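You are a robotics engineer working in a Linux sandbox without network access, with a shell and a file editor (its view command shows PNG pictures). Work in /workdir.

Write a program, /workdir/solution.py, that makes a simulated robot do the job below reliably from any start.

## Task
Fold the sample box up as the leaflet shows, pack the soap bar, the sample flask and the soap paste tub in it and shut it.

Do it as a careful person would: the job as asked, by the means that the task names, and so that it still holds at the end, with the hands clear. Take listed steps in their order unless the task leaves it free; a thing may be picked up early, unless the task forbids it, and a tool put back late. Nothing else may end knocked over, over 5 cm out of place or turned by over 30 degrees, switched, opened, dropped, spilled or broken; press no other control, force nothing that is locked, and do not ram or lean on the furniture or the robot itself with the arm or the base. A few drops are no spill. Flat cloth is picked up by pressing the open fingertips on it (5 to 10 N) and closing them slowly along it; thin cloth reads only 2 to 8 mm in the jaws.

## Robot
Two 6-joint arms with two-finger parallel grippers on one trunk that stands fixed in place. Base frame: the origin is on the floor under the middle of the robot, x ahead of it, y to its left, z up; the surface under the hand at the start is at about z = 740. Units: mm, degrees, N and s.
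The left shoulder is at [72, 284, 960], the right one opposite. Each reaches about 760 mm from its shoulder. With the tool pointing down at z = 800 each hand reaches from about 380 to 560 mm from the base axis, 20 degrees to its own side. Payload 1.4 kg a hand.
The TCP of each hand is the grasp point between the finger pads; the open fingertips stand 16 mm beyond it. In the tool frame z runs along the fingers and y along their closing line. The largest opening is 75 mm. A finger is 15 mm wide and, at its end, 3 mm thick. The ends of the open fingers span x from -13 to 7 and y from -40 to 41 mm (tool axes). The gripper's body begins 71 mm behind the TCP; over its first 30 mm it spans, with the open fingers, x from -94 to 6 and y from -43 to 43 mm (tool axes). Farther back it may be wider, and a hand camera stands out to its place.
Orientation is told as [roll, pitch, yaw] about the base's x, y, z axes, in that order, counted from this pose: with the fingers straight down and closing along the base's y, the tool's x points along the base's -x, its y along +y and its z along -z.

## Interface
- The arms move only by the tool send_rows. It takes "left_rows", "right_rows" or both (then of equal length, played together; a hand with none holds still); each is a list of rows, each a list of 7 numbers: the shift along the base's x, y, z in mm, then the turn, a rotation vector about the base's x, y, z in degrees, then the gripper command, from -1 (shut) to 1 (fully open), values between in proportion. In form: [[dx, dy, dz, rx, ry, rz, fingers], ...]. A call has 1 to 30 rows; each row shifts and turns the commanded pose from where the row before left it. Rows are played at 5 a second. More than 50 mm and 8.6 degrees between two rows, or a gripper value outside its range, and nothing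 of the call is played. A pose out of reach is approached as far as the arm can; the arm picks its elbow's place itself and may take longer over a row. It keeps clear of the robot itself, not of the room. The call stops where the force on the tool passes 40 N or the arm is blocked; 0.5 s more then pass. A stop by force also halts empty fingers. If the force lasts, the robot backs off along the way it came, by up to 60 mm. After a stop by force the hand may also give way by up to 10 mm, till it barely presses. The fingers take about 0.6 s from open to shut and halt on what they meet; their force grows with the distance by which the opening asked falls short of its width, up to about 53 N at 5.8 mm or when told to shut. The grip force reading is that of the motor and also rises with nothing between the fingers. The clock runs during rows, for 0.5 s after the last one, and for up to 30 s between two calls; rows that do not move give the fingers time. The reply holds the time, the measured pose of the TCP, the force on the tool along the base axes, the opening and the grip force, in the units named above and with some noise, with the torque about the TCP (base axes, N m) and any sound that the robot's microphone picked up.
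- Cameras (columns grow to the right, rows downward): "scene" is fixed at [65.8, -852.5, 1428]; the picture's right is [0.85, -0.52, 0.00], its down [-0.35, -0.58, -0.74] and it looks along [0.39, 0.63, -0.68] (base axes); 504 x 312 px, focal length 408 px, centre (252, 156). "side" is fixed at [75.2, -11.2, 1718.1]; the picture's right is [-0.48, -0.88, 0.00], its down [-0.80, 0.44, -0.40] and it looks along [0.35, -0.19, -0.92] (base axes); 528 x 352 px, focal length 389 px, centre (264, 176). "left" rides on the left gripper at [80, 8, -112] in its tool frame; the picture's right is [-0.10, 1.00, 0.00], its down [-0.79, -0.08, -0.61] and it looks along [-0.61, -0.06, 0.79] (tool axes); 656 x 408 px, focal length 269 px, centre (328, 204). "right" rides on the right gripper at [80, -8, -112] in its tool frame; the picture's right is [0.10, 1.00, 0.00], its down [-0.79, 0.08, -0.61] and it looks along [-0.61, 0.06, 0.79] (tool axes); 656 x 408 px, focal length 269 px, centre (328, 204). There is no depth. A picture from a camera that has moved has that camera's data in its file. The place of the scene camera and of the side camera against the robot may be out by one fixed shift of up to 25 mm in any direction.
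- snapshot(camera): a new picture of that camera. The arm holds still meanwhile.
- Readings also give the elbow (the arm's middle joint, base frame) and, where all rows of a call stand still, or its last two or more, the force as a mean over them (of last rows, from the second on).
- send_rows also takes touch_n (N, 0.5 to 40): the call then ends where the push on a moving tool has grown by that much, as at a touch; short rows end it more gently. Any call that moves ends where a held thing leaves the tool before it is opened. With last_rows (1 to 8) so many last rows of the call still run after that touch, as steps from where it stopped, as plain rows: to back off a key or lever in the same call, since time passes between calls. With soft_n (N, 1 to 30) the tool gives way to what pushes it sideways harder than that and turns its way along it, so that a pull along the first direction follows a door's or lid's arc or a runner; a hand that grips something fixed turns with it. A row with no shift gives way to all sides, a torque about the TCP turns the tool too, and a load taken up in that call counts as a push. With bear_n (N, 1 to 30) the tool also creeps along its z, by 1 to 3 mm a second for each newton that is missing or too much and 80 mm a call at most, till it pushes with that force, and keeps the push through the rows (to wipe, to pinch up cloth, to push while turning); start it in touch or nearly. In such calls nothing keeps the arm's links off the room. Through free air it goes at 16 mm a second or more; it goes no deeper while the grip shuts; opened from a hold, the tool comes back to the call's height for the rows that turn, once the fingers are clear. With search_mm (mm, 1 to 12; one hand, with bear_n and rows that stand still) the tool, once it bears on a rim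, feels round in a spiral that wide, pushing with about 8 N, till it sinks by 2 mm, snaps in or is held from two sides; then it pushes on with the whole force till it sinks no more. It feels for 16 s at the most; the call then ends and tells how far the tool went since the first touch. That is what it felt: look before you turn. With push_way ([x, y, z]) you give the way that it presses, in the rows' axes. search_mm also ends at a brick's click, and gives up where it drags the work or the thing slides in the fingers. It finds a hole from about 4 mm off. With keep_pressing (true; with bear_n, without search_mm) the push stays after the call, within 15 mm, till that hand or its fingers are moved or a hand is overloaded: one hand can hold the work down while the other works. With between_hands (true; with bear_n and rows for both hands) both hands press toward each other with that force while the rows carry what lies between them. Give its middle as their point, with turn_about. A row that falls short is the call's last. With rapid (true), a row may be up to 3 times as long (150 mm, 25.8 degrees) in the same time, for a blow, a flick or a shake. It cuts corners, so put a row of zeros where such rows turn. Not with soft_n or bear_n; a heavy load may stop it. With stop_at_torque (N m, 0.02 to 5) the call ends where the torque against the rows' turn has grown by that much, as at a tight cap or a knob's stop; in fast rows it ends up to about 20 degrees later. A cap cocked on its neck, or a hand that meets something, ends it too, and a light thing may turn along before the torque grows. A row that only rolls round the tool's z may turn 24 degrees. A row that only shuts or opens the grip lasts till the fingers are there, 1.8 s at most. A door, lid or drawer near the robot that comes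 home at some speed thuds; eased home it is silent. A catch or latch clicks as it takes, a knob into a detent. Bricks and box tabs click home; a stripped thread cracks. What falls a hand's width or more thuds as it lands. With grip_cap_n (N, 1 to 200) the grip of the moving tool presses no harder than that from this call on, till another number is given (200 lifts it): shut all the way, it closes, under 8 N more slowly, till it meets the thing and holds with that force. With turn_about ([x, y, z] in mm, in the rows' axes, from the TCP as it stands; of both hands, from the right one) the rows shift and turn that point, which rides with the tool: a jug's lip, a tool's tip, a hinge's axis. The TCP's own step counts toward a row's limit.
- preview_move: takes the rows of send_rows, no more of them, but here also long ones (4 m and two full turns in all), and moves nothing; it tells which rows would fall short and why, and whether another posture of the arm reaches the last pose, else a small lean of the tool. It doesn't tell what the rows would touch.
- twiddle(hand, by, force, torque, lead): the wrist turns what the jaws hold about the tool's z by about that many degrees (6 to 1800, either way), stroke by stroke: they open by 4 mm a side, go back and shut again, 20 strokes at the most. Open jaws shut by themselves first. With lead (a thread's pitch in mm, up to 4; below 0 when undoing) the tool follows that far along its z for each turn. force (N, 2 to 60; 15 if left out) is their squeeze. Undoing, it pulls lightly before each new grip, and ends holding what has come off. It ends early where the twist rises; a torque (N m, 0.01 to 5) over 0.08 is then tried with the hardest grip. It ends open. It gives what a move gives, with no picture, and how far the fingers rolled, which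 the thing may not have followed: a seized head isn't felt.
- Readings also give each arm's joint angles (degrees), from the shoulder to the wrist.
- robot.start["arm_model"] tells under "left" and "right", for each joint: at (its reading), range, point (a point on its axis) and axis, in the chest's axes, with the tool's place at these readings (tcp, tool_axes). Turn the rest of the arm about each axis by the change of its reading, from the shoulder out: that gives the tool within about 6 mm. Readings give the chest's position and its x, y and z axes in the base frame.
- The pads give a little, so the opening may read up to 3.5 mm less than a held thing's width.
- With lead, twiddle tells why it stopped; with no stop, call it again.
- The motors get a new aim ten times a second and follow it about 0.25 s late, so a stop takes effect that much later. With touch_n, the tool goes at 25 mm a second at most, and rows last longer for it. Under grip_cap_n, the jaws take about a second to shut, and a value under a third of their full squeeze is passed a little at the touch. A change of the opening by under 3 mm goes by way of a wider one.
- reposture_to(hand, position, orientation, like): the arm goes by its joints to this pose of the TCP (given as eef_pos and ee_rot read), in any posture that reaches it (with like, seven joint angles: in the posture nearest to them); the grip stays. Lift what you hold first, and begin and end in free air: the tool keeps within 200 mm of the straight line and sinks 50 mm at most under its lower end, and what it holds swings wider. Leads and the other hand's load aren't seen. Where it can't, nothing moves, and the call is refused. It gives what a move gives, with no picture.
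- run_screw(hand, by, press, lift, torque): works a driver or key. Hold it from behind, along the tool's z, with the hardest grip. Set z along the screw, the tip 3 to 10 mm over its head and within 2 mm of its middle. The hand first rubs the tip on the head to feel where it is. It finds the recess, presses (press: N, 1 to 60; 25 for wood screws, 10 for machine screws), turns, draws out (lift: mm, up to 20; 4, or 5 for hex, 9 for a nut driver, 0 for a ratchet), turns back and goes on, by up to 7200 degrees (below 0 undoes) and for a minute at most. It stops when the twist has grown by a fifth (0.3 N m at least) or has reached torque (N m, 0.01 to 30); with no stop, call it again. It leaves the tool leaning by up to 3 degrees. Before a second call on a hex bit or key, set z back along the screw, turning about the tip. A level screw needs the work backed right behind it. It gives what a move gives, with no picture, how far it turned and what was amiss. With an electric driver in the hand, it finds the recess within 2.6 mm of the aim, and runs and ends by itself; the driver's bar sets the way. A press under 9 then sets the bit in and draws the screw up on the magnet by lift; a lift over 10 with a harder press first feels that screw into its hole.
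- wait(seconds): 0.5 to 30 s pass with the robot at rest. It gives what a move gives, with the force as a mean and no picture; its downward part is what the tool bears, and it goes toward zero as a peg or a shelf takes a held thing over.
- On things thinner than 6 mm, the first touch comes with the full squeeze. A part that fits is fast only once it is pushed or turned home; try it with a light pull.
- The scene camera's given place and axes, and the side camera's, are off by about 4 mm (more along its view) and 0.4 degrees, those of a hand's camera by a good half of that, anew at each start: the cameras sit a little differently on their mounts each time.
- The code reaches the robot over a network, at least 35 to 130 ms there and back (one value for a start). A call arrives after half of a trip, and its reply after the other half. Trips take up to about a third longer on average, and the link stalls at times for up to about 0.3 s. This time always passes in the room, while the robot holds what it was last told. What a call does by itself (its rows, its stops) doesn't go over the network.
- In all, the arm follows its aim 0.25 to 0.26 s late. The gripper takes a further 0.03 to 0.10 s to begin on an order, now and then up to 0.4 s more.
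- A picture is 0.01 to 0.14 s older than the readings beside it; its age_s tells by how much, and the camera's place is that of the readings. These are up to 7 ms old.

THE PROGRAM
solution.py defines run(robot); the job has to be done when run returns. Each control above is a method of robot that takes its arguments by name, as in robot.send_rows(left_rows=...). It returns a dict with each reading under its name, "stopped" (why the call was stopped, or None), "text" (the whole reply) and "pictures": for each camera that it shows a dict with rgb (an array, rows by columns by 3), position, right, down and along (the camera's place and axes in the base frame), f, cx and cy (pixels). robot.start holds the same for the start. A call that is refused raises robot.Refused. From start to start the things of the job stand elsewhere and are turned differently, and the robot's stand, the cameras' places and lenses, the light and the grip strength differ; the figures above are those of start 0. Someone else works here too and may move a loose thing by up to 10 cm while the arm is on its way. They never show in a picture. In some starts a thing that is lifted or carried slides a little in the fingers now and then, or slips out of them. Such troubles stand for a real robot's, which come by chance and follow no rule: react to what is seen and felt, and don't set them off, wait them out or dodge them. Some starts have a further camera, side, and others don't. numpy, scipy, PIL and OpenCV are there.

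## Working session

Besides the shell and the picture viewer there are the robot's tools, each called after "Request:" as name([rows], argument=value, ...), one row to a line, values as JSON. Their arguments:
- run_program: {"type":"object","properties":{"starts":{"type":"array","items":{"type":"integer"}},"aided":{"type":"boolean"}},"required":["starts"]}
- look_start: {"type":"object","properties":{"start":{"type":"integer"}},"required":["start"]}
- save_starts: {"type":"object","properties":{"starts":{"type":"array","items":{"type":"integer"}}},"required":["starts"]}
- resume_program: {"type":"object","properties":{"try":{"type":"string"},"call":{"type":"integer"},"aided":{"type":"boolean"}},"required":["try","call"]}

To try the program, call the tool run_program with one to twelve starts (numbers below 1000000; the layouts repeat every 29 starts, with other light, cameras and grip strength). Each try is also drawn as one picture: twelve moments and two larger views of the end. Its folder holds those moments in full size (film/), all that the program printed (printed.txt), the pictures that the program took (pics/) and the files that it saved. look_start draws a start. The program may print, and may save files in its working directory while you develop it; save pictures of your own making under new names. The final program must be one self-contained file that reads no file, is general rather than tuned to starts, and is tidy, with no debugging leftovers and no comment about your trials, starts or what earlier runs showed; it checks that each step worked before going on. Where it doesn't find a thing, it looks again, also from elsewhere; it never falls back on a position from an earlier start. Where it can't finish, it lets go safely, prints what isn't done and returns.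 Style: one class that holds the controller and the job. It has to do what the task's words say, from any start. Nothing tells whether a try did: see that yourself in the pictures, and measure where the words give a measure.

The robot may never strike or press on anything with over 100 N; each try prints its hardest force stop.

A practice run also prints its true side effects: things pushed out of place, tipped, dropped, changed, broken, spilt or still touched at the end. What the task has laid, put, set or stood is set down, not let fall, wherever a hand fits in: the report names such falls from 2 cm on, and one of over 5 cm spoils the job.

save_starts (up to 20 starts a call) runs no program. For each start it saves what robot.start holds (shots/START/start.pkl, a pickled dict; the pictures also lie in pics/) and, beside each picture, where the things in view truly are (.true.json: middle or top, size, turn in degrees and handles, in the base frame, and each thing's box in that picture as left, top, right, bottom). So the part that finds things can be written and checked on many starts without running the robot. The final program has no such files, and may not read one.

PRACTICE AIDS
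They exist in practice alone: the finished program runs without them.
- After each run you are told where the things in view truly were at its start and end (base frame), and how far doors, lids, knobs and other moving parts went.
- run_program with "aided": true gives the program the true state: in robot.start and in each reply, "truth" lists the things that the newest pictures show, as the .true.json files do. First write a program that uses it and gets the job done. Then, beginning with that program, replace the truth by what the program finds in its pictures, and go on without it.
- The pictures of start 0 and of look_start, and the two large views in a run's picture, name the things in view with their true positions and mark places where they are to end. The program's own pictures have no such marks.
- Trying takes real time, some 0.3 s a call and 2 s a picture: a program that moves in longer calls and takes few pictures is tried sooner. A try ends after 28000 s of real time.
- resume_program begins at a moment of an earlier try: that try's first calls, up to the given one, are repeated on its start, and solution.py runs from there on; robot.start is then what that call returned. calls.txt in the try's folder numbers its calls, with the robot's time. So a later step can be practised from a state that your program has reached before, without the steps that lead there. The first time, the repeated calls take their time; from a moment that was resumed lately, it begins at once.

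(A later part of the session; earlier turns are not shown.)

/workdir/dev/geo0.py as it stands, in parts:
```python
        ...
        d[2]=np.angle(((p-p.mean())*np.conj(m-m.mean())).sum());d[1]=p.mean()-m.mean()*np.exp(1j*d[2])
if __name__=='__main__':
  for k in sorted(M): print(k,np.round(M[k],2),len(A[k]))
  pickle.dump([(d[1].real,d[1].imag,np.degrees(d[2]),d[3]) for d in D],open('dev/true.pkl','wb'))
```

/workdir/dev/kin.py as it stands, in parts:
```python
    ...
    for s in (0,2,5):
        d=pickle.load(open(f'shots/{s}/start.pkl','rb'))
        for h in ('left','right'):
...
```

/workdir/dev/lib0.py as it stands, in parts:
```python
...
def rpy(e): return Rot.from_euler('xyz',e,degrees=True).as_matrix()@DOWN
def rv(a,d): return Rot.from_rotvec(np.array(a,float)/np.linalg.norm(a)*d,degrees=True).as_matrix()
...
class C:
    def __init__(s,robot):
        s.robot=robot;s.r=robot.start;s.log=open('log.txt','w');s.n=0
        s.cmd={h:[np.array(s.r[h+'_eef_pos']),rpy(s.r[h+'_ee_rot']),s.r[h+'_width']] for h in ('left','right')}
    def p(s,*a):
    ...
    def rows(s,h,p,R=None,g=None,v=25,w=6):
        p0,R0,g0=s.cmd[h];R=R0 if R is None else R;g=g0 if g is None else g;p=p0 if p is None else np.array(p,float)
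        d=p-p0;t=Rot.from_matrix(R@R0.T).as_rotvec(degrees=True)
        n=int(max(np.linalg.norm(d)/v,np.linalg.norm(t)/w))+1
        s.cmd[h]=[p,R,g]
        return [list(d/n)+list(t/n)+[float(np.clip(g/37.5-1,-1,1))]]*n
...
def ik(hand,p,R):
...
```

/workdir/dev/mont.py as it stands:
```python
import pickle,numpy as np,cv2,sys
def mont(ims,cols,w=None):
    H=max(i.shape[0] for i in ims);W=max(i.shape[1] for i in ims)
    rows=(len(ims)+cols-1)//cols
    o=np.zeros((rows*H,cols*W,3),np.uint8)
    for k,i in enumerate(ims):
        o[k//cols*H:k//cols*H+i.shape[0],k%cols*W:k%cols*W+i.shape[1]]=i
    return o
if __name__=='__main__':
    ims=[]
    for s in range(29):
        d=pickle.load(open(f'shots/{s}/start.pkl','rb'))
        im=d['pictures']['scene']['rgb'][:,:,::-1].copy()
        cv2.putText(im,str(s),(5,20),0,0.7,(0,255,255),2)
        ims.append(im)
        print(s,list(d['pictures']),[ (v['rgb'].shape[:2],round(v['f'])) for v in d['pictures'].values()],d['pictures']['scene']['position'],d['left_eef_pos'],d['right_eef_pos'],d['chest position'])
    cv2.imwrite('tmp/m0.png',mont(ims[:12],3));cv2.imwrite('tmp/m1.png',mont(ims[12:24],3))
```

```bash
cd /workdir; cat > dev/fit0.py <<'E'
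import sys;sys.path.insert(0,'dev')
from lib0 import *
from scipy.ndimage import map_coordinates as mc
from scipy.optimize import least_squares
HALF=np.array([(0,-183),(32.5,-183),(34.5,-186),(66.5,-186),(68.5,-183),(85,-183),(87,-137.4),(87,-130.6),(90.5,-130.6),
 (93,-136.7),(130,-136.7),(139.3,-117),(139.3,-78.2),(141,-78.2),(141,78.2),(139.3,78.2),(139.3,106),(126,133),(93,133),(87,137),(94,138),(101,143),(108,151),(114,160),(120,170),(125,181),(125,262),(87,277),(87,283.4),(82,283.4),(71,323.6),(0,323.6)],float)
def segs(H=HALF):
    S=[(H[i],H[i+1],i) for i in range(len(H)-1) if i not in (8,18) and np.linalg.norm(H[i]-H[i+1])>6]
    return S+[(b*[-1,1],a*[-1,1],i) for a,b,i in S]
def samples(H=HALF,step=4):
    P=[];N=[];I=[]
    for a,b,i in segs(H):
        L=np.linalg.norm(b-a);d=(b-a)/L
        for t in np.linspace(2,L-2,max(1,int(L/step))):
            P.append([*(a+d*t),0]);N.append([d[1],-d[0],0]);I.append((i,t/L))
    return np.array(P),np.array(N),np.array(I)
def proj(P,R,c,p):
    Q=(P-c)@R
    return Q[:,:2]/Q[:,2:]*p['f']+[p['cx']-.5,p['cy']-.5]
def edges(p,R,c,P,N,rad):
    im=p['rgb'].astype('f')
    x=proj(P,R,c,p);T=np.cross([0,0,1],N);t=proj(P+T,R,c,p)-x;t/=np.linalg.norm(t,axis=1)[:,None]
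    n=np.c_[t[:,1],-t[:,0]];n*=np.sign(((proj(P+N,R,c,p)-x)*n).sum(1))[:,None]
    s=np.arange(-rad-5,rad+5.1,.5);X=x[:,None]+s[None,:,None]*n[:,None]
    V=cv2.remap(im,X[...,0].astype('f'),X[...,1].astype('f'),cv2.INTER_LINEAR,borderValue=(np.nan,)*3)
    r=V[...,0];g=(r[:,9:-11]-r[:,11:-9])
    ins=V[:,5:-15];out=V[:,20:]
    ok=(ins[...,1]<ins[...,0]*1.15)&(out[...,1]>out[...,0]*1.15)&(ins[...,0]>out[...,0]*1.4)
    g0=np.nan_to_num(g);g=np.where(ok,g0,0);k=g[:,2:-2].argmax(1)+2;i=np.arange(len(k))
    W=np.clip(np.stack([g0[i,k+j] for j in range(-2,3)],1),1e-3,None)**2;off=s[10+k]+(W@np.arange(-2,3))/W.sum(1)*.5
    good=(g[i,k]>10)&(((P-c)@R)[:,2]>30)
    return good,x+off[:,None]*n,n
def fit(p,R,c,P,N,rads=(25,16,8,4,2)):
    for rad in rads:
        good,y,n=edges(p,R,c,P,N,rad)
        def res(a): return np.r_[((proj(P[good],Rot.from_rotvec(a[:3]/200).as_matrix()@R,c+a[3:],p)-y[good])*n[good]).sum(1),a*.01*rad]
        o=least_squares(res,np.zeros(6),loss='cauchy',f_scale=rad/4);a=o.x
        R=Rot.from_rotvec(a[:3]/200).as_matrix()@R;c=c+a[3:]
    return R,c,good,y,n,o
TRUE=pickle.load(open('dev/true.pkl','rb'))
if __name__=='__main__':
  import glob
  P,N,I=samples();A=[]
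  for st in (7,5):
    x,y,a,_=TRUE[st];B=rv([0,0,1],a);b=np.array([x,y,742.7])
    for f in sorted(glob.glob(f'runs/006_start{st}/s*.pkl')):
        r=pickle.load(open(f,'rb'));(h,p),=r['pictures'].items()
        R0=np.c_[p['right'],p['down'],p['along']]
        R,c,good,yy,n,o=fit(p,B.T@R0,B.T@(p['position']-b),P,N)
        A.append([st,h,r,p,R,c,B,b,R0])
  H=HALF.copy()
  for it in range(5):
    P,N,I=samples(H);rows=[];rhs=[]
    for a in A:
        a[4],a[5],good,yy,n,o=fit(a[3],a[4],a[5],P,N,(4,3))
        if good.sum()<100: continue
        x=proj(P,a[4],a[5],a[3]);sc=((proj(P+N,a[4],a[5],a[3])-x)*n).sum(1);e=((yy-x)*n).sum(1)
        for k in np.where(good)[0]:
            w=1/np.sqrt(1+e[k]**2);row=np.zeros(H.shape);i=int(I[k,0]);nn=N[k,:2]*[np.sign(P[k,0]),1]
            row[i]=nn*(1-I[k,1]);row[i+1]=nn*I[k,1];rows.append(row.ravel()*sc[k]*w);rhs.append(e[k]*w)
    M=np.array(rows);H+=np.linalg.solve(M.T@M+np.eye(M.shape[1])*3,M.T@rhs).reshape(-1,2)
  print(H.round(1).tolist())
  out=[]
  for st,h,r,p,R,c,B,b,R0 in A:
    R,c,good,yy,n,o=fit(p,R,c,P,N,(3,2))
    dR=B@R@R0.T;cw=B@c+b;tcp=np.array(r[h+'_eef_pos']);tt=cw+dR@(tcp-p['position'])
    print(st,h,good.sum(),'%.2f'%np.median(abs(o.fun)),'dtcp',tt-tcp,'drot',Rot.from_matrix(dR).as_rotvec(degrees=True))
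    out.append((st,h,{k:v for k,v in r.items() if k!='pictures'},tt,dR,good.sum(),np.median(abs(o.fun))))
  pickle.dump(out,open('tmp/cal.pkl','wb'))
E
python3 dev/fit0.py | awk 'NR==1||NR%2==0'
```

```text
[[-0.0, -183.1], [32.5, -183.4], [34.5, -186.1], [66.5, -186.3], [68.5, -183.2], [86.9, -183.2], [87.2, -138.1], [89.6, -130.9], [90.5, -130.6], [93.0, -137.4], [129.0, -137.1], [139.1, -115.2], [137.9, -78.2], [140.7, -78.2], [140.1, 78.2], [137.9, 78.2], [138.6, 108.8], [128.7, 134.2], [93.0, 133.9], [87.1, 136.2], [93.9, 137.9], [101.5, 142.7], [109.2, 150.7], [115.0, 159.3], [121.0, 169.5], [127.6, 183.2], [125.8, 261.4], [86.6, 276.1], [87.0, 283.2], [80.4, 282.9], [70.9, 323.0], [-0.0, 323.5]]Traceback (most recent call last):
  File "/workdir/dev/fit0.py", line 66, in <module>
    dR=B@R@R0.T;cw=B@c+b;tcp=np.array(r[h+'_eef_pos']);tt=cw+dR@(tcp-p['position'])
                                      ~^^^^^^^^^^^^^^
KeyError: 'left_eef_pos'
```

```bash
cd /workdir; python3 - <<'E'
import sys;sys.path.insert(0,'dev')
from lib0 import *
np.set_printoptions(precision=3)
r=pickle.load(open('runs/006_start7/s01_left.pkl','rb'));print(list(r),r['text'])
for s in range(4):
    d=pickle.load(open(f'shots/{s}/start.pkl','rb'))
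    for h in ('left','right'):
        p=d['pictures'][h];R=rpy(d[h+'_ee_rot']);print(h,R.T@(p['position']-d[h+'_eef_pos']),R.T@p['right'],R.T@p['along'],p['f'])
s=open('dev/fit0.py').read()
s=s.replace("        R0=np.c_[p['right']","        r=[d[2] for d in pickle.load(open(f'runs/006_start{st}/D.pkl','rb')) if d[3]==1][int(f.split('/')[-1][1:3])-1]\n        R0=np.c_[p['right']")
open('dev/fit0.py','w').write(s)
E
python3 dev/fit0.py | awk 'NR%2==0'
```

```text
['stopped', 'text', 'taken', 'truth', 'pictures'] taken
left [  80.405    6.798 -112.007] [-0.098  0.995  0.001] [-0.609 -0.06   0.791] 269.2
right [  80.045   -7.509 -111.917] [0.097 0.995 0.001] [-0.608  0.059  0.791] 269.2
left [  79.112    9.076 -112.209] [-0.096  0.995  0.001] [-0.61  -0.06   0.791] 269.2
right [  78.758   -7.463 -112.225] [0.098 0.995 0.   ] [-0.609  0.06   0.791] 269.2
left [  78.426    8.652 -112.081] [-0.099  0.995  0.001] [-0.608 -0.062  0.791] 269.2
right [  78.748   -7.915 -112.111] [ 0.097  0.995 -0.   ] [-0.608  0.059  0.792] 269.2
left [  80.437    6.698 -111.952] [-0.097  0.995  0.   ] [-0.61 -0.06  0.79] 269.2
right [  80.233   -7.717 -112.279] [0.097 0.995 0.   ] [-0.609  0.059  0.791] 269.2
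7 left 136 0.11 dtcp [ 8.7 15.7 -8.5] drot [3.5 4.7 2.9]
7 left 85 0.45 dtcp [ -42.2  -61.1 -149.7] drot [ 34.1 -21.   -2.5]
7 left 114 0.10 dtcp [ 4.   9.  -4.3] drot [3.8 5.4 2.9]
7 left 118 0.16 dtcp [10.6  3.1 -2.5] drot [5.4 6.4 3.1]
7 left 124 0.08 dtcp [ 14.4  20.  -14.4] drot [4.  3.2 2.5]
7 left 74 0.15 dtcp [ 1.4  9.2 -5.2] drot [5.7 5.3 3.7]
7 left 117 0.10 dtcp [ 10.6  20.2 -15.5] drot [4.1 4.  2.6]
7 left 128 0.26 dtcp [ 6.7 13.9 -4. ] drot [4.2 3.7 2.5]
7 left 11 0.06 dtcp [-53.6 -10.4 -33. ] drot [-6.6 -7.2  5.4]
7 left 87 0.18 dtcp [-35.1 -26.1  29.8] drot [11.5  5.3  9.6]
7 left 112 0.23 dtcp [ 6.9  9.8 -7.2] drot [4.8 4.8 2.6]
7 right 116 0.10 dtcp [  5.6 -12.1  -8.5] drot [-2.8 -0.3 -0.2]
7 right 143 0.17 dtcp [ 2.8 -9.7 -8.2] drot [-2.1 -0.4 -0.3]
7 right 152 0.13 dtcp [  6.4 -14.6  -8.4] drot [-2.7 -0.5 -0.5]
7 right 161 0.17 dtcp [  6.6 -14.6  -4.1] drot [-2.2 -0.5  0.1]
7 right 127 0.17 dtcp [ 2.2 -6.6 -8. ] drot [-3.   0.5 -0.7]
7 right 144 0.10 dtcp [ 1.1 -7.7 -4.3] drot [-2.5 -0.3 -0.2]
7 right 83 0.10 dtcp [ 4.3 -7.5 -5.6] drot [-3.  -1.2  0.1]
7 right 119 0.18 dtcp [ 6.  -9.6 -7.4] drot [-3.4 -0.2 -0.5]
7 right 106 0.10 dtcp [ 3.  -6.8 -6.6] drot [-3.4  0.4  0.1]
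7 right 136 0.16 dtcp [ 3.9 -8.1 -5.6] drot [-2.5 -0.8  0. ]
7 right 161 0.13 dtcp [ 3.3 -8.8 -7. ] drot [-2.7 -0.3 -0.6]
5 left 148 0.10 dtcp [-2.7  0.2 -3.9] drot [ 0.8 -0.6  2.8]
5 left 136 0.20 dtcp [-0.3 -2.5 -4.4] drot [1.  0.4 2.4]
5 left 180 0.16 dtcp [-4.6 -3.7 -3.2] drot [1.1 0.7 2.7]
5 left 171 0.29 dtcp [-0.6  3.  -7.4] drot [ 1.3 -0.2  2.5]
5 left 156 0.18 dtcp [-2.7 -1.7 -7.5] drot [ 2.1 -0.5  2.5]
5 left 141 0.17 dtcp [ 0.7 -0.8 -6. ] drot [1.7 0.4 2.3]
5 left 123 0.10 dtcp [-6.2 -3.1 -5.9] drot [ 1.3 -0.   2.6]
5 left 130 0.08 dtcp [ 0.7  4.3 -5.6] drot [1.9 0.7 2.8]
5 left 153 0.25 dtcp [-2.8 -1.7 -3.4] drot [ 1.7 -0.4  2.5]
5 left 140 0.07 dtcp [-1.8  4.6 -3.1] drot [2.2 0.9 2. ]
5 left 148 0.09 dtcp [-2.6  3.  -6.2] drot [0.9 0.7 1.8]
5 right 190 0.17 dtcp [-6.1  4.2  0. ] drot [ 1.8 -1.8  0.3]
5 right 163 0.19 dtcp [-5.8  3.3  0.7] drot [ 1.4 -2.4 -0.4]
5 right 203 0.19 dtcp [-5.2  2.4 -2.3] drot [ 0.9 -2.6 -0. ]
5 right 153 0.14 dtcp [-6.3  5.3  0.4] drot [ 0.5 -3.3  0.6]
5 right 203 0.20 dtcp [-6.5  5.  -1.8] drot [ 1.9 -1.7  0.1]
5 right 90 0.05 dtcp [-6.   0.5  2. ] drot [ 1.5 -2.9 -0.2]
5 right 161 0.26 dtcp [-3.9  1.7  0.7] drot [ 1.6 -1.8  0.2]
5 right 172 0.19 dtcp [-5.6  3.4  0.8] drot [ 1.4 -2.2 -0.2]
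5 right 180 0.16 dtcp [-5.3  4.3 -0. ] drot [ 1.5 -2.1  0.5]
5 right 160 0.24 dtcp [-3.5  2.1 -0.1] drot [ 1.6 -2.5 -0.4]
5 right 161 0.14 dtcp [-6.1  6.   1.1] drot [ 1.2 -2.6 -0.1]
```

```bash
cd /workdir; cat > dev/a2.py <<'E'
import sys;sys.path.insert(0,'dev')
from lib0 import *
from scipy.optimize import least_squares
np.set_printoptions(precision=2)
def fk(hand,q):
    s=1 if hand=='left' else -1
    p=np.array([60,300*s,960.]);J=[];Z=np.array([0,0,1.]);Y=np.array([0,1.,0]);X=np.array([1.,0,0])
    R=np.eye(3)
    for ax,a,t in ((-s*Z,q[0],[20,0,0]),(Y,q[1],[0,0,264]),(Y,q[2]-90,[245,0,60]),(Y,q[3],[74,0,0]),(s*Z,q[4]-90,[0,0,0]),(-s*X,q[5],[166.3,0,-44])):
        J.append((p,R@ax));R=R@rv(ax,a);p=p+R@t
    return p,R@np.array([[0,0,1],[0,1,0],[-1,0,0]]),J
if __name__=='__main__':
  A=pickle.load(open('tmp/cal.pkl','rb'))
  for st in (7,5):
    D=[d for d in pickle.load(open(f'runs/006_start{st}/D.pkl','rb')) if d[3]==1]
    for h in ('left','right'):
        L=[]
        for a,d in zip([a for a in A if a[0]==st],D):
            r=a[2]
            if a[1]!=h or a[5]<105 or a[6]>.3 or np.linalg.norm(a[3]-r[h+'_eef_pos'])>35: continue
            R=rpy(r[h+'_ee_rot']);q=ik(h,r[h+'_eef_pos'],R);p,_,J=fk(h,q)
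            Jm=np.array([np.r_[np.cross(ax,p-o)*np.pi/180,ax*3] for o,ax in J]).T
            cm=[(J[1][0]+J[2][0])/2,(J[2][0]+J[3][0])/2,J[4][0],J[4][0]+R[:,2]*70];m=[1.4,1,.8,.7]
            tg=np.array([sum(m[k]*9.81e-3*np.cross(cm[k]-J[j][0],[0,0,-1])@J[j][1] for k in range(4) if k>=min(j-1,3)) for j in range(6)])
            M=np.block([[R,0*R],[0*R,3*R]])
            e=np.r_[a[3]-p,3*Rot.from_matrix(a[4]).as_rotvec(degrees=True)]
            dirn=np.tanh((ik(h,d[1][0],d[1][1])-q)/.3)
            L.append((e,Jm,M,tg,dirn,q))
        for name,f,sig in (('off',lambda l:np.c_[l[1],l[2]],[3]*6+[2]*3+[.3]*3),
              ('off+flex',lambda l:np.c_[l[1],l[2],l[1]*l[3]],[3]*6+[2]*3+[.3]*3+[1]*6),
              ('off+gsign',lambda l:np.c_[l[1],l[2],l[1]*np.tanh(l[3]/.05)],[3]*6+[2]*3+[.3]*3+[1]*6),
              ('off+dir',lambda l:np.c_[l[1],l[2],l[1]*l[4]],[3]*6+[2]*3+[.3]*3+[1]*6),
              ('off+gain',lambda l:np.c_[l[1],l[2],l[1]*(l[5]-[0,30,90,50,90,0])/57],[3]*6+[2]*3+[.3]*3+[1]*6),
              ):
            M=np.vstack([f(l) for l in L]);e=np.concatenate([l[0] for l in L])
            o=least_squares(lambda x:np.r_[M@x-e,x/sig],np.zeros(M.shape[1]),loss='soft_l1')
            print(st,h,len(L),name,(M@o.x-e).reshape(-1,6).std(0),o.x)
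E
python3 dev/a2.py
```

```text
7 left 12 off [3.13 4.84 3.73 2.5  1.82 1.2 ] [-2.1   3.8  -4.15  6.3   0.24  0.72 -2.06  0.99  4.8   0.21  0.14 -0.02]
7 left 12 off+flex [2.15 4.45 2.25 3.8  1.64 1.19] [-1.97  7.07 -6.57  6.18  0.16  0.82 -2.81  1.89  4.17  0.06  0.07 -0.03 -0.   -0.35  0.43  0.59 -2.29  0.  ]
7 left 12 off+gsign [2.19 3.74 3.86 3.85 1.62 1.21] [-2.13  3.66 -4.55  6.8   0.18  0.68 -1.68  1.02  6.83  0.18  0.09 -0.02 -0.    0.27 -0.29  0.64 -0.3   0.  ]
7 left 12 off+dir [2.32 4.46 3.51 2.68 1.89 1.07] [-2.13  3.7  -4.17  6.42  0.44  0.68 -2.92  0.01  5.84  0.5   0.22 -0.01 -0.38 -0.32 -0.08 -0.42 -0.3  -0.06]
7 left 12 off+gain [2.17 2.71 2.48 3.29 1.8  1.59] [ 0.34  4.35 -4.45  5.92  0.31  0.92 -3.74  2.14  1.44  0.27 -0.14 -0.03 -3.35 -1.57  1.12  0.48  0.53 -0.32]
7 right 20 off [1.51 2.56 1.34 1.23 0.94 0.99] [-0.31  0.03  1.45  0.3   2.01 -0.26 -3.79 -0.16  1.05 -0.09  0.14  0.  ]
7 right 20 off+flex [1.35 2.29 1.09 1.47 0.82 0.98] [-0.32  1.39 -1.49  0.51  1.96 -0.29 -2.81 -0.19  0.95  0.    0.03  0.   -0.   -0.1   0.45  0.64  0.29  0.  ]
7 right 20 off+gsign [1.45 2.19 1.37 1.46 0.9  0.98] [-0.34  0.13  1.09  0.22  1.94 -0.31 -3.58 -0.25  1.05  0.01  0.04  0.    0.    0.01  0.11  0.37  0.05  0.  ]
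7 right 20 off+dir [1.3  2.49 1.09 1.21 0.94 0.93] [-0.24  0.38  0.87  0.63  2.09 -0.2  -2.89 -0.27  1.01 -0.17  0.09  0.   -0.15 -0.15  0.03  0.04 -0.05  0.01]
7 right 20 off+gain [1.34 2.02 1.12 1.34 0.91 1.09] [ 0.95  0.85  0.71  0.52  2.07 -0.21 -2.62 -0.01 -1.15 -0.12 -0.04 -0.   -1.44 -0.82  0.01 -0.43 -0.39 -0.17]
5 left 22 off [1.69 2.15 1.66 0.68 0.79 0.81] [ 0.09  1.18 -0.73  0.85  1.33  2.17 -0.79 -2.08 -0.94 -0.23 -0.21  0.01]
5 left 22 off+flex [1.6  2.15 1.65 0.58 0.77 0.8 ] [ 0.09  1.59 -0.62  0.78  1.33  2.19 -0.73 -2.05 -0.06 -0.26 -0.25  0.01 -0.   -0.04 -0.05  0.65  0.42  0.  ]
5 left 22 off+gsign [1.68 2.16 1.65 0.66 0.76 0.8 ] [ 0.08  1.03 -0.65  0.43  1.35  2.17 -0.8  -2.07 -0.68 -0.23 -0.2   0.01 -0.    0.11 -0.07  0.45  0.06  0.  ]
5 left 22 off+dir [1.24 1.18 1.26 0.63 0.7  0.74] [ 0.08  1.53 -1.03  0.78  1.33  2.21 -0.42 -1.92 -2.77 -0.23 -0.21  0.01 -0.29 -0.14 -0.01  0.01 -0.14  0.02]
5 left 22 off+gain [1.33 1.62 1.63 0.63 0.7  0.95] [ 1.34  1.45 -0.83  0.87  1.35  2.22 -1.61 -1.76 -1.75 -0.27 -0.32  0.   -1.62 -0.41 -0.14 -0.48 -0.48  0.19]
5 right 21 off [2.21 2.48 1.16 0.95 1.06 1.14] [ 0.98 -2.48  4.24 -4.48  0.69  0.66  4.9   0.1   0.58 -0.24 -0.08  0.  ]
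5 right 21 off+flex [1.97 2.3  0.79 0.97 0.9  1.12] [ 1.03 -5.45  2.58 -4.33  0.73  0.7   4.61 -0.14  3.16 -0.26 -0.03  0.01 -0.    0.23  0.36  0.08  2.02  0.  ]
5 right 21 off+gsign [2.01 2.4  1.22 0.91 0.9  1.12] [ 0.97 -2.51  3.91 -4.37  0.62  0.64  5.09 -0.11  2.55 -0.17 -0.03  0.01  0.   -0.22  0.27  0.18  0.29  0.  ]
5 right 21 off+dir [2.1  2.23 1.1  1.03 1.04 0.76] [ 0.96 -2.57  4.32 -4.47  0.68  0.67  4.93  0.2   0.95 -0.27 -0.06  0.   -0.15 -0.02 -0.2  -0.1  -0.17 -0.21]
5 right 21 off+gain [1.74 2.01 0.65 1.1  1.06 0.91] [ 0.81 -2.68  4.09 -4.6   0.67  0.71  5.07 -0.    1.76 -0.23  0.05  0.01  0.3  -0.7  -1.47 -0.56 -0.93 -0.45]
```

```bash
cd /workdir; python3 - <<'E'
s=open('dev/a2.py').read()
i=s.index("        for name,f,sig in (");j=s.index("            M=np.vstack")
s=s[:i]+"""        for name,f,sig in (('all',lambda l:np.c_[l[1],l[2],l[1]*l[3],l[1]*l[4],l[1]*(l[5]-[0,30,90,50,90,0])/57],[3]*6+[2]*3+[.3]*3+[1]*6+[.3]*6+[1]*6),
              ):
"""+s[j:]
s=s.replace(".std(0),o.x)",".std(0),'\\n',o.x.reshape(-1,6))")
open('dev/a2.py','w').write(s)
E
python3 dev/a2.py
```

```text
7 left 12 all [1.91 2.57 2.57 2.76 1.63 1.33] 
 [[-0.4   1.93 -7.8   6.61  0.14  0.9 ]
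 [-3.56  2.15  5.32  0.24  0.05 -0.03]
 [ 0.    0.25  0.59 -0.05 -0.35  0.  ]
 [-0.14 -0.06 -0.   -0.09 -0.46 -0.05]
 [-2.29 -0.79  2.53  1.06  1.06 -0.22]]
7 right 20 all [1.08 1.84 0.98 1.3  0.94 1.  ] 
 [[ 0.91  0.54 -1.54  0.35  2.   -0.17]
 [-2.54 -0.62 -0.55 -0.04 -0.03  0.01]
 [-0.    0.02  0.44  0.99  0.08 -0.  ]
 [-0.1  -0.17  0.09  0.04 -0.07  0.06]
 [-1.31  0.19  0.27  0.79 -0.26 -0.21]]
5 left 22 all [0.97 1.09 1.2  0.55 0.72 0.81] 
 [[ 0.62  1.71 -1.26  0.74  1.34  2.19]
 [-0.86 -1.92 -2.38 -0.25 -0.26  0.01]
 [-0.   -0.02  0.04  0.17  0.1   0.  ]
 [-0.23 -0.13  0.01  0.02 -0.13 -0.02]
 [-0.72 -0.29 -0.3  -0.44 -0.16  0.13]]
5 right 21 all [1.6  1.65 0.71 1.15 1.14 0.73] 
 [[ 0.76 -1.2   2.88 -4.86  0.66  0.74]
 [ 5.22 -0.35  2.08 -0.23  0.09  0.01]
 [-0.   -0.17  0.25  0.68  0.27  0.  ]
 [-0.19 -0.04 -0.03 -0.   -0.08 -0.15]
 [ 0.44  0.48 -1.34  0.07 -0.74 -0.26]]
```

```bash
cd /workdir; python3 - <<'E'
import sys;sys.path.insert(0,'dev')
from lib0 import *
from mont import mont
np.set_printoptions(precision=4)
ims=[];M={'left':[],'right':[]}
for s in range(29):
    d=pickle.load(open(f'shots/{s}/start.pkl','rb'))
    for h in M:
        p=d['pictures'][h];R=rpy(d[h+'_ee_rot']);M[h].append(np.r_[R.T@(p['position']-d[h+'_eef_pos']),R.T@p['right'],R.T@p['along'],p['f']])
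    if s<12:
        im=cv2.resize(d['pictures']['right']['rgb'][150:210,235:425,::-1],None,fx=3,fy=3,interpolation=cv2.INTER_NEAREST)
        im[45,:]=im[:,66]=im[:,492]=im[81]=(0,0,255)
        ims.append(im)
for h in M: print(np.mean(M[h],0),np.std(M[h],0))
cv2.imwrite('tmp/m.png',mont(ims,3))
E
```

```text
[  79.6004    7.8434 -112.1639   -0.0976    0.9952    0.0003   -0.6091   -0.06      0.7908  269.2   ] [0.9325 1.0757 0.1398 0.0011 0.0001 0.0008 0.0008 0.0008 0.0006 0.    ]
[  79.5125   -7.7452 -112.0391    0.0974    0.9952    0.0003   -0.6091    0.0594    0.7909  269.2   ] [0.5065 0.4731 0.184  0.0009 0.0001 0.0008 0.0008 0.0009 0.0006 0.    ]
```

View /workdir/tmp/m.png

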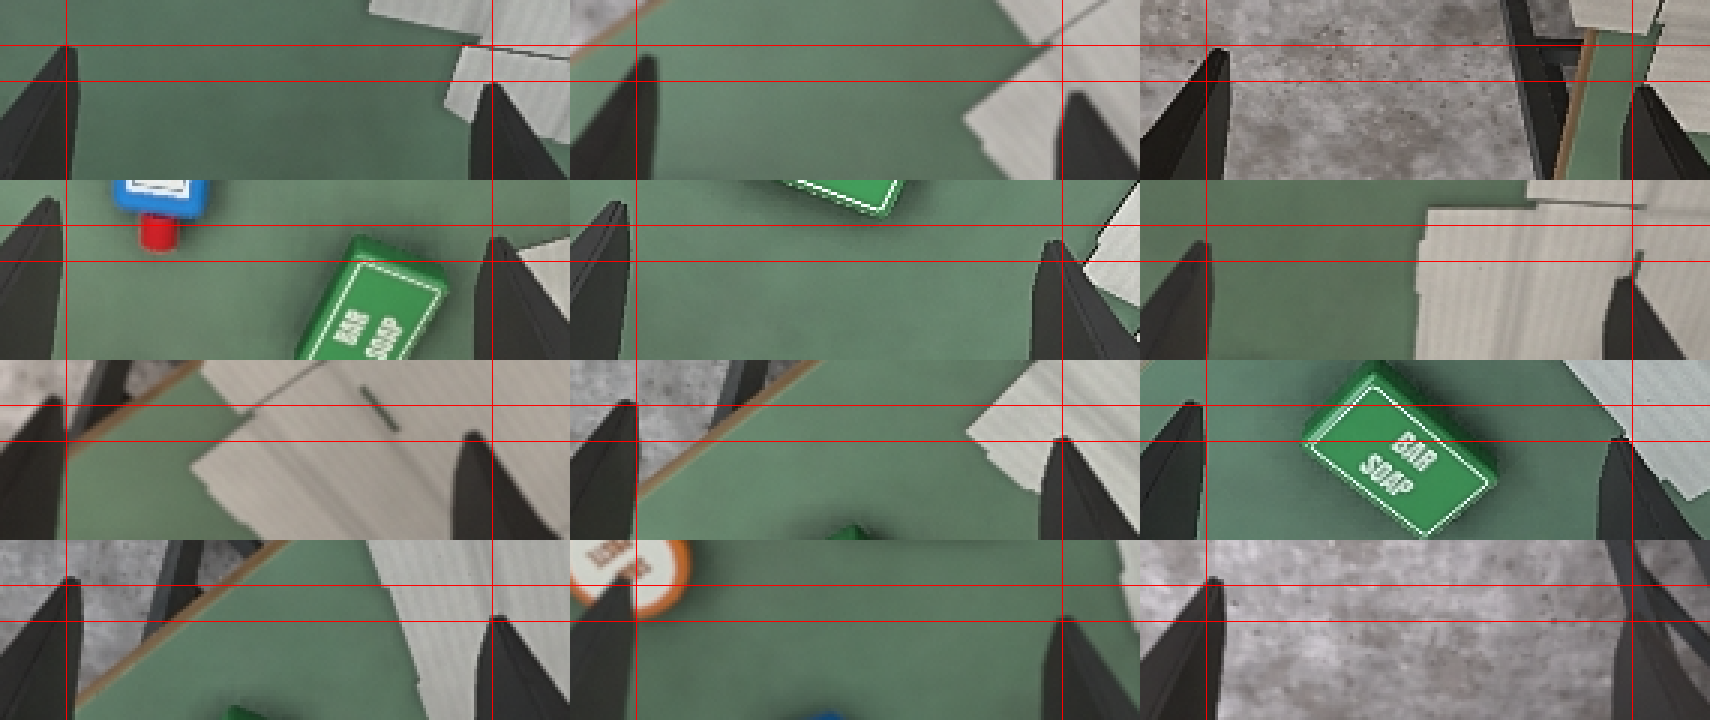

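```bash
cd /workdir; cat > dev/fing.py <<'E'
import sys;sys.path.insert(0,'dev')
from lib0 import *
from mont import mont
def mount(h):
    s=1 if h=='left' else -1
    r=np.array([-.0975*s,.9952,0]);a=np.array([-.6091,-.0597*s,.7908]);r/=np.linalg.norm(r);a-=r*(r@a);a/=np.linalg.norm(a)
    return np.array([79.6,7.8*s,-112.1]),np.c_[r,np.cross(a,r),a]
def warp(im,h,P):
    c,R=mount(h);Q=(P-c)@R
    return cv2.remap(im,(Q[...,0]/Q[...,2]*269.2+327.5).astype('f'),(Q[...,1]/Q[...,2]*269.2+203.5).astype('f'),cv2.INTER_LINEAR)
if __name__=='__main__':
  S=[pickle.load(open(f'shots/{s}/start.pkl','rb')) for s in range(29)]
  o=[]
  for h in ('left','right'):
    med=np.median([d['pictures'][h]['rgb'] for d in S],0)
    med=(255*(med/255)**.6).astype('u1')[:,:,::-1].copy()
    y,z=np.meshgrid(np.arange(-80,80,.2),np.arange(-90,30,.2));a=warp(med,h,np.stack([0*y+6,y,z],-1))
    x,z=np.meshgrid(np.arange(-100,20,.2),np.arange(-90,30,.2));b=warp(med,h,np.stack([x,0*x+(37.5 if h=='right' else -37.5),z],-1))
    im=np.hstack([a,b]);im[::50]=im[::50]//2+[0,0,100];im[:,::50]=im[:,::50]//2+[0,0,100];o.append(im)
  cv2.imwrite('tmp/m.png',mont(o,1))
E
python3 dev/fing.py; python3 - <<'E'
import cv2,pickle,numpy as np
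o=[]
for k in ('07','08','09','10','11'):
    im=pickle.load(open(f'/workdir/runs/005_start0/s{k}_left.pkl','rb'))['pictures']['left']['rgb'][::-1,::-1,::-1][130:310,240:400]
    o.append(cv2.resize((255*(im/255)**.5).astype('u1'),None,fx=2.4,fy=2.4,interpolation=cv2.INTER_CUBIC))
cv2.imwrite('/workdir/tmp/m2.png',np.hstack(o))
E
```

```text
(no output)
```

View /workdir/tmp/m.png

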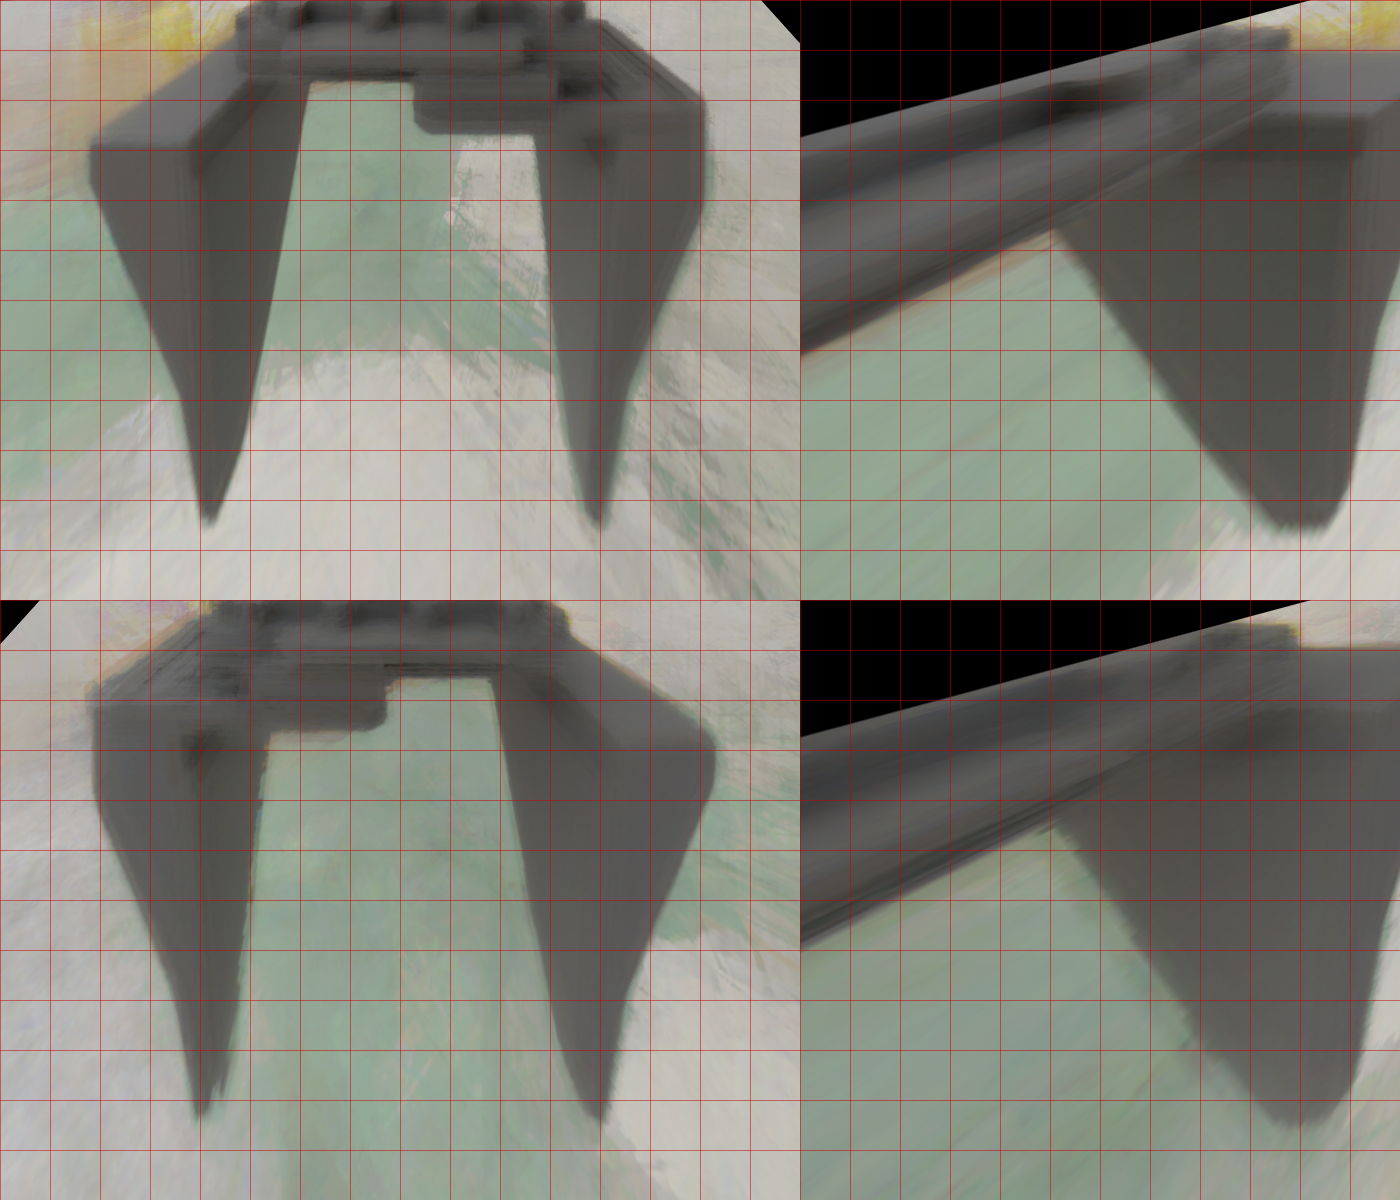

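View /workdir/tmp/m2.png

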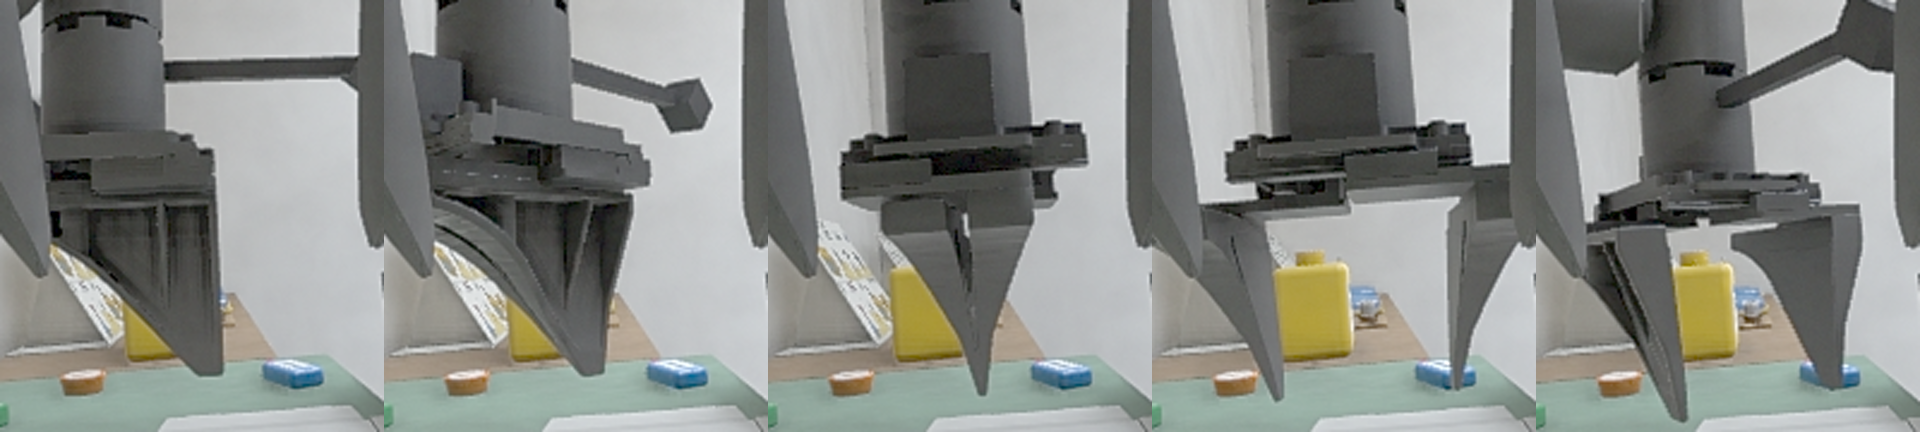

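```bash
cd /workdir; cat > dev/a3.py <<'E'
import sys;sys.path.insert(0,'dev')
from a2 import *
for st in (7,5):
  for h in ('left','right'):
    E=[];S=[];T=[];prev=None
    for hh,c,r,k in pickle.load(open(f'runs/006_start{st}/D.pkl','rb')):
        if hh!=h or k==0: continue
        qc=ik(h,c[0],c[1]);R=rpy(r[h+'_ee_rot']);q=ik(h,r[h+'_eef_pos'],R);p,_,J=fk(h,q)
        cm=[(J[1][0]+J[2][0])/2,(J[2][0]+J[3][0])/2,J[4][0],J[4][0]+R[:,2]*70];m=[1.4,1,.8,.7]
        tg=np.array([sum(m[k]*9.81e-3*np.cross(cm[k]-J[j][0],[0,0,-1])@J[j][1] for k in range(4) if k>=min(j-1,3)) for j in range(6)])
        if prev is not None and k==1: E.append(q-qc);S.append(qc-prev);T.append(tg)
        prev=qc
    E,S,T=map(np.array,(E,S,T));o=[]
    for j in range(6):
        m=abs(S[:,j])>3;s=np.sign(S[m,j]);t=T[m,j]-T[m,j].mean()
        M=np.c_[-s,0*s+1,t,-s*t] if j in (1,2,3) else np.c_[-s,0*s+1]
        x=np.linalg.lstsq(M,E[m,j])[0];o.append('%s %.2f t%.1f'%(x,(M@x-E[m,j]).std(),T[m,j].mean()))
    print(st,h,' | '.join(o))
    X=[];Y=[]
    for hh,c,r,k in pickle.load(open(f'runs/006_start{st}/D.pkl','rb')):
        if hh!=h or k==0: continue
        qc=ik(h,c[0],c[1]);R=rpy(r[h+'_ee_rot']);q=ik(h,r[h+'_eef_pos'],R);p,_,J=fk(h,q)
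        Y.append([np.cross(ax,p-o)@r[h+'_ft_force']/1000+ax@r[h+'_ft_torque'] for o,ax in J]);X.append(np.radians(q-qc))
    X=np.array(X);Y=np.array(Y)
    print('   kp',[(np.polyfit(X[:,j],Y[:,j],1).round(1).tolist(),round(float(np.corrcoef(X[:,j],Y[:,j])[0,1]),2)) for j in range(6)])
E
python3 dev/a3.py
cat > dev/fing2.py <<'E'
import sys;sys.path.insert(0,'dev')
from fing import *
from scipy.optimize import least_squares
np.set_printoptions(precision=2)
LINE=np.array([(6,61.5,-59),(6,61.5,-52),(6,52,-29),(6,44.5,-11),(6,40,15.5),(6,37.5,16),(-5,37.5,16),(-19,37.5,0),(-36,37.5,-25)],float)
def pts(L):
    P=[];T=[];I=[]
    for s in (1,-1):
        for i in range(len(L)-1):
            a,b=L[i]*[1,s,1],L[i+1]*[1,s,1]
            for t in ([.5,.5,.5] if i==4 else np.linspace(.15,.85,6)): P.append(a+(b-a)*t);T.append((b-a)*s/np.linalg.norm(b-a));I.append((i,t,s))
    return np.array(P),np.array(T),I
def pr(P,h,a):
    c,R=mount(h);Q=(P-c-a[:3])@(Rot.from_rotvec(a[3:],degrees=True).as_matrix()@R)
    return Q[:,:2]/Q[:,2:]*269.2+[327.5,203.5]
def fitm(g,h,P,T):
    def samp(X): return cv2.remap(g,X[...,0].astype('f'),X[...,1].astype('f'),cv2.INTER_LINEAR)
    a=np.zeros(6);x=pr(P,h,a);t=pr(P+T,h,a)-x;t/=np.linalg.norm(t,axis=1)[:,None];n=np.c_[-t[:,1],t[:,0]]
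    G=np.array([(i,j,k,0,0,0) for i in range(-6,7) for j in range(-6,7) for k in range(-6,7)],float)
    X=np.array([pr(P,h,b) for b in G]);a=G[np.clip(samp(X+2*n)-samp(X-2*n),-.4,.4).sum(1).argmax()]
    for it in range(3):
        x=pr(P,h,a);s=np.arange(-3,3.1,.5);V=np.exp(samp(x[:,None]+s[:,None]*n[:,None]));d=np.clip(np.diff(V,axis=1),1e-3,None)**2
        y=x+n*(d@(s[1:]-.25)/d.sum(1))[:,None];w=np.clip((V[:,-1]/V[:,0]-1.2)*2,0,1)
        o=least_squares(lambda a:np.r_[w*((pr(P,h,a)-y)*n).sum(1),a/[3,3,3,.2,.2,.2]],a,loss='soft_l1',f_scale=.5);a=o.x
    return a,o.fun[:-6],n,w
S=[pickle.load(open(f'shots/{s}/start.pkl','rb')) for s in range(29)]
L=LINE.copy()
for it in range(3):
    P,T,I=pts(L);A=[];M=[];E=[]
    for h in ('left','right'):
        for d in S:
            a,e,n,w=fitm(np.log(d['pictures'][h]['rgb'].max(2).astype('f')+5),h,P,T);A.append(a)
            Jp=np.stack([((pr(P+np.eye(3)[k],h,a)-pr(P,h,a))*n).sum(1)*w for k in range(3)],1)
            for k,(i,t,s) in enumerate(I):
                r=np.zeros(L.shape);r[i]=Jp[k]*[1,s,1]*(1-t);r[i+1]=Jp[k]*[1,s,1]*t;r[:6,0]=0;r[5:,1]=0;ww=1/np.sqrt(1+e[k]**2);M.append(r.ravel()*ww);E.append(-e[k]*ww)
    M=np.array(M);A=np.array(A);print(np.std(E),A[:29].mean(0),A[29:].mean(0),A.std(0))
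    L+=np.linalg.solve(M.T@M+50*np.eye(L.size),M.T@E).reshape(-1,3)
print(L.round(1).tolist());print(A[[5,7,34,36]])
E
python3 dev/fing2.py
```

```text
7 left [ 0.45 -0.16] 0.14 t0.0 | [ 1.02 -0.03 -0.22  0.03] 0.53 t8.3 | [0.82 0.4  0.31 0.21] 0.32 t4.8 | [ 0.72 -0.21  0.13  0.36] 0.35 t0.2 | [ 0.8  -0.01] 0.26 t0.0 | [ 0.81 -0.09] 0.17 t-0.0
   kp [([32.0, 0.1], 0.63), ([-6.1, 0.1], -0.24), ([60.5, -0.6], 0.81), ([-28.8, -0.3], -0.55), ([5.0, 0.0], 0.39), ([5.5, 0.0], 0.51)]
7 right [ 0.16 -0.05] 0.21 t0.0 | [1.34 0.06 0.03 0.13] 0.37 t9.6 | [ 0.71  0.55  0.74 -1.  ] 0.73 t4.9 | [ 0.5  -0.    0.79 -0.15] 0.81 t0.2 | [ 0.75 -0.09] 0.14 t-0.0 | [ 0.67 -0.16] 0.17 t-0.0
   kp [([9.8, 0.1], 0.14), ([-8.2, 0.2], -0.26), ([59.1, -0.2], 0.77), ([-24.9, 0.2], -0.42), ([3.1, -0.0], 0.34), ([4.5, 0.0], 0.42)]
5 left [0.36 0.04] 0.13 t0.0 | [ 1.73 -0.1   0.08 -0.24] 1.08 t11.6 | [ 0.83  1.28  1.48 -2.08] 1.13 t5.3 | [ 1.02 -0.33 -0.69 -0.64] 0.84 t0.4 | [0.82 0.15] 0.26 t-0.0 | [ 0.88 -0.01] 0.19 t0.0
   kp [([27.8, -0.0], 0.36), ([-16.1, 0.3], -0.53), ([61.1, -1.3], 0.88), ([-53.1, -0.5], -0.78), ([5.9, -0.0], 0.41), ([8.0, -0.0], 0.49)]
5 right [0.16 0.05] 0.21 t0.0 | [ 1.4  -0.21 -0.25 -0.5 ] 0.66 t10.9 | [ 0.64 -0.05 -0.31 -1.48] 0.58 t5.1 | [ 0.85  0.29 -0.44 -0.55] 0.57 t0.3 | [ 0.79 -0.02] 0.16 t0.0 | [0.94 0.07] 0.18 t0.0
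   kp [([17.5, -0.1], 0.27), ([-22.3, 0.1], -0.64), ([68.5, -0.1], 0.86), ([-59.4, 0.2], -0.8), ([2.1, 0.0], 0.22), ([3.6, -0.0], 0.38)]
0.3805583721181597 [-0.63  0.53  0.59  0.22  0.15  0.17] [-0.95 -0.71  1.31 -0.28  0.15 -0.15] [2.04 1.59 2.16 0.28 0.13 0.19]
0.37187240605401856 [-0.51  0.6   0.61  0.23  0.09  0.19] [-0.82 -0.81  1.32 -0.31  0.09 -0.17] [2.02 1.6  2.15 0.3  0.1  0.21]
0.37262427581692104 [-0.43  0.63  0.6   0.24  0.06  0.2 ] [-0.74 -0.88  1.31 -0.33  0.05 -0.18] [2.02 1.62 2.14 0.32 0.08 0.23]
[[6.0, 61.4, -59.2], [6.0, 61.5, -51.7], [6.0, 52.1, -28.9], [6.0, 44.7, -11.2], [6.0, 40.1, 15.0], [6.0, 37.5, 15.6], [-5.2, 37.5, 16.0], [-19.1, 37.5, 0.2], [-35.7, 37.5, -25.2]]
[[-1.34 -0.43  1.8   0.22  0.    0.05]
 [-3.67  1.11  6.01  0.15  0.06  0.13]
 [ 4.21 -0.34  1.01 -0.27  0.14 -0.14]
 [-0.6   0.07  2.45 -0.14  0.   -0.15]]
```

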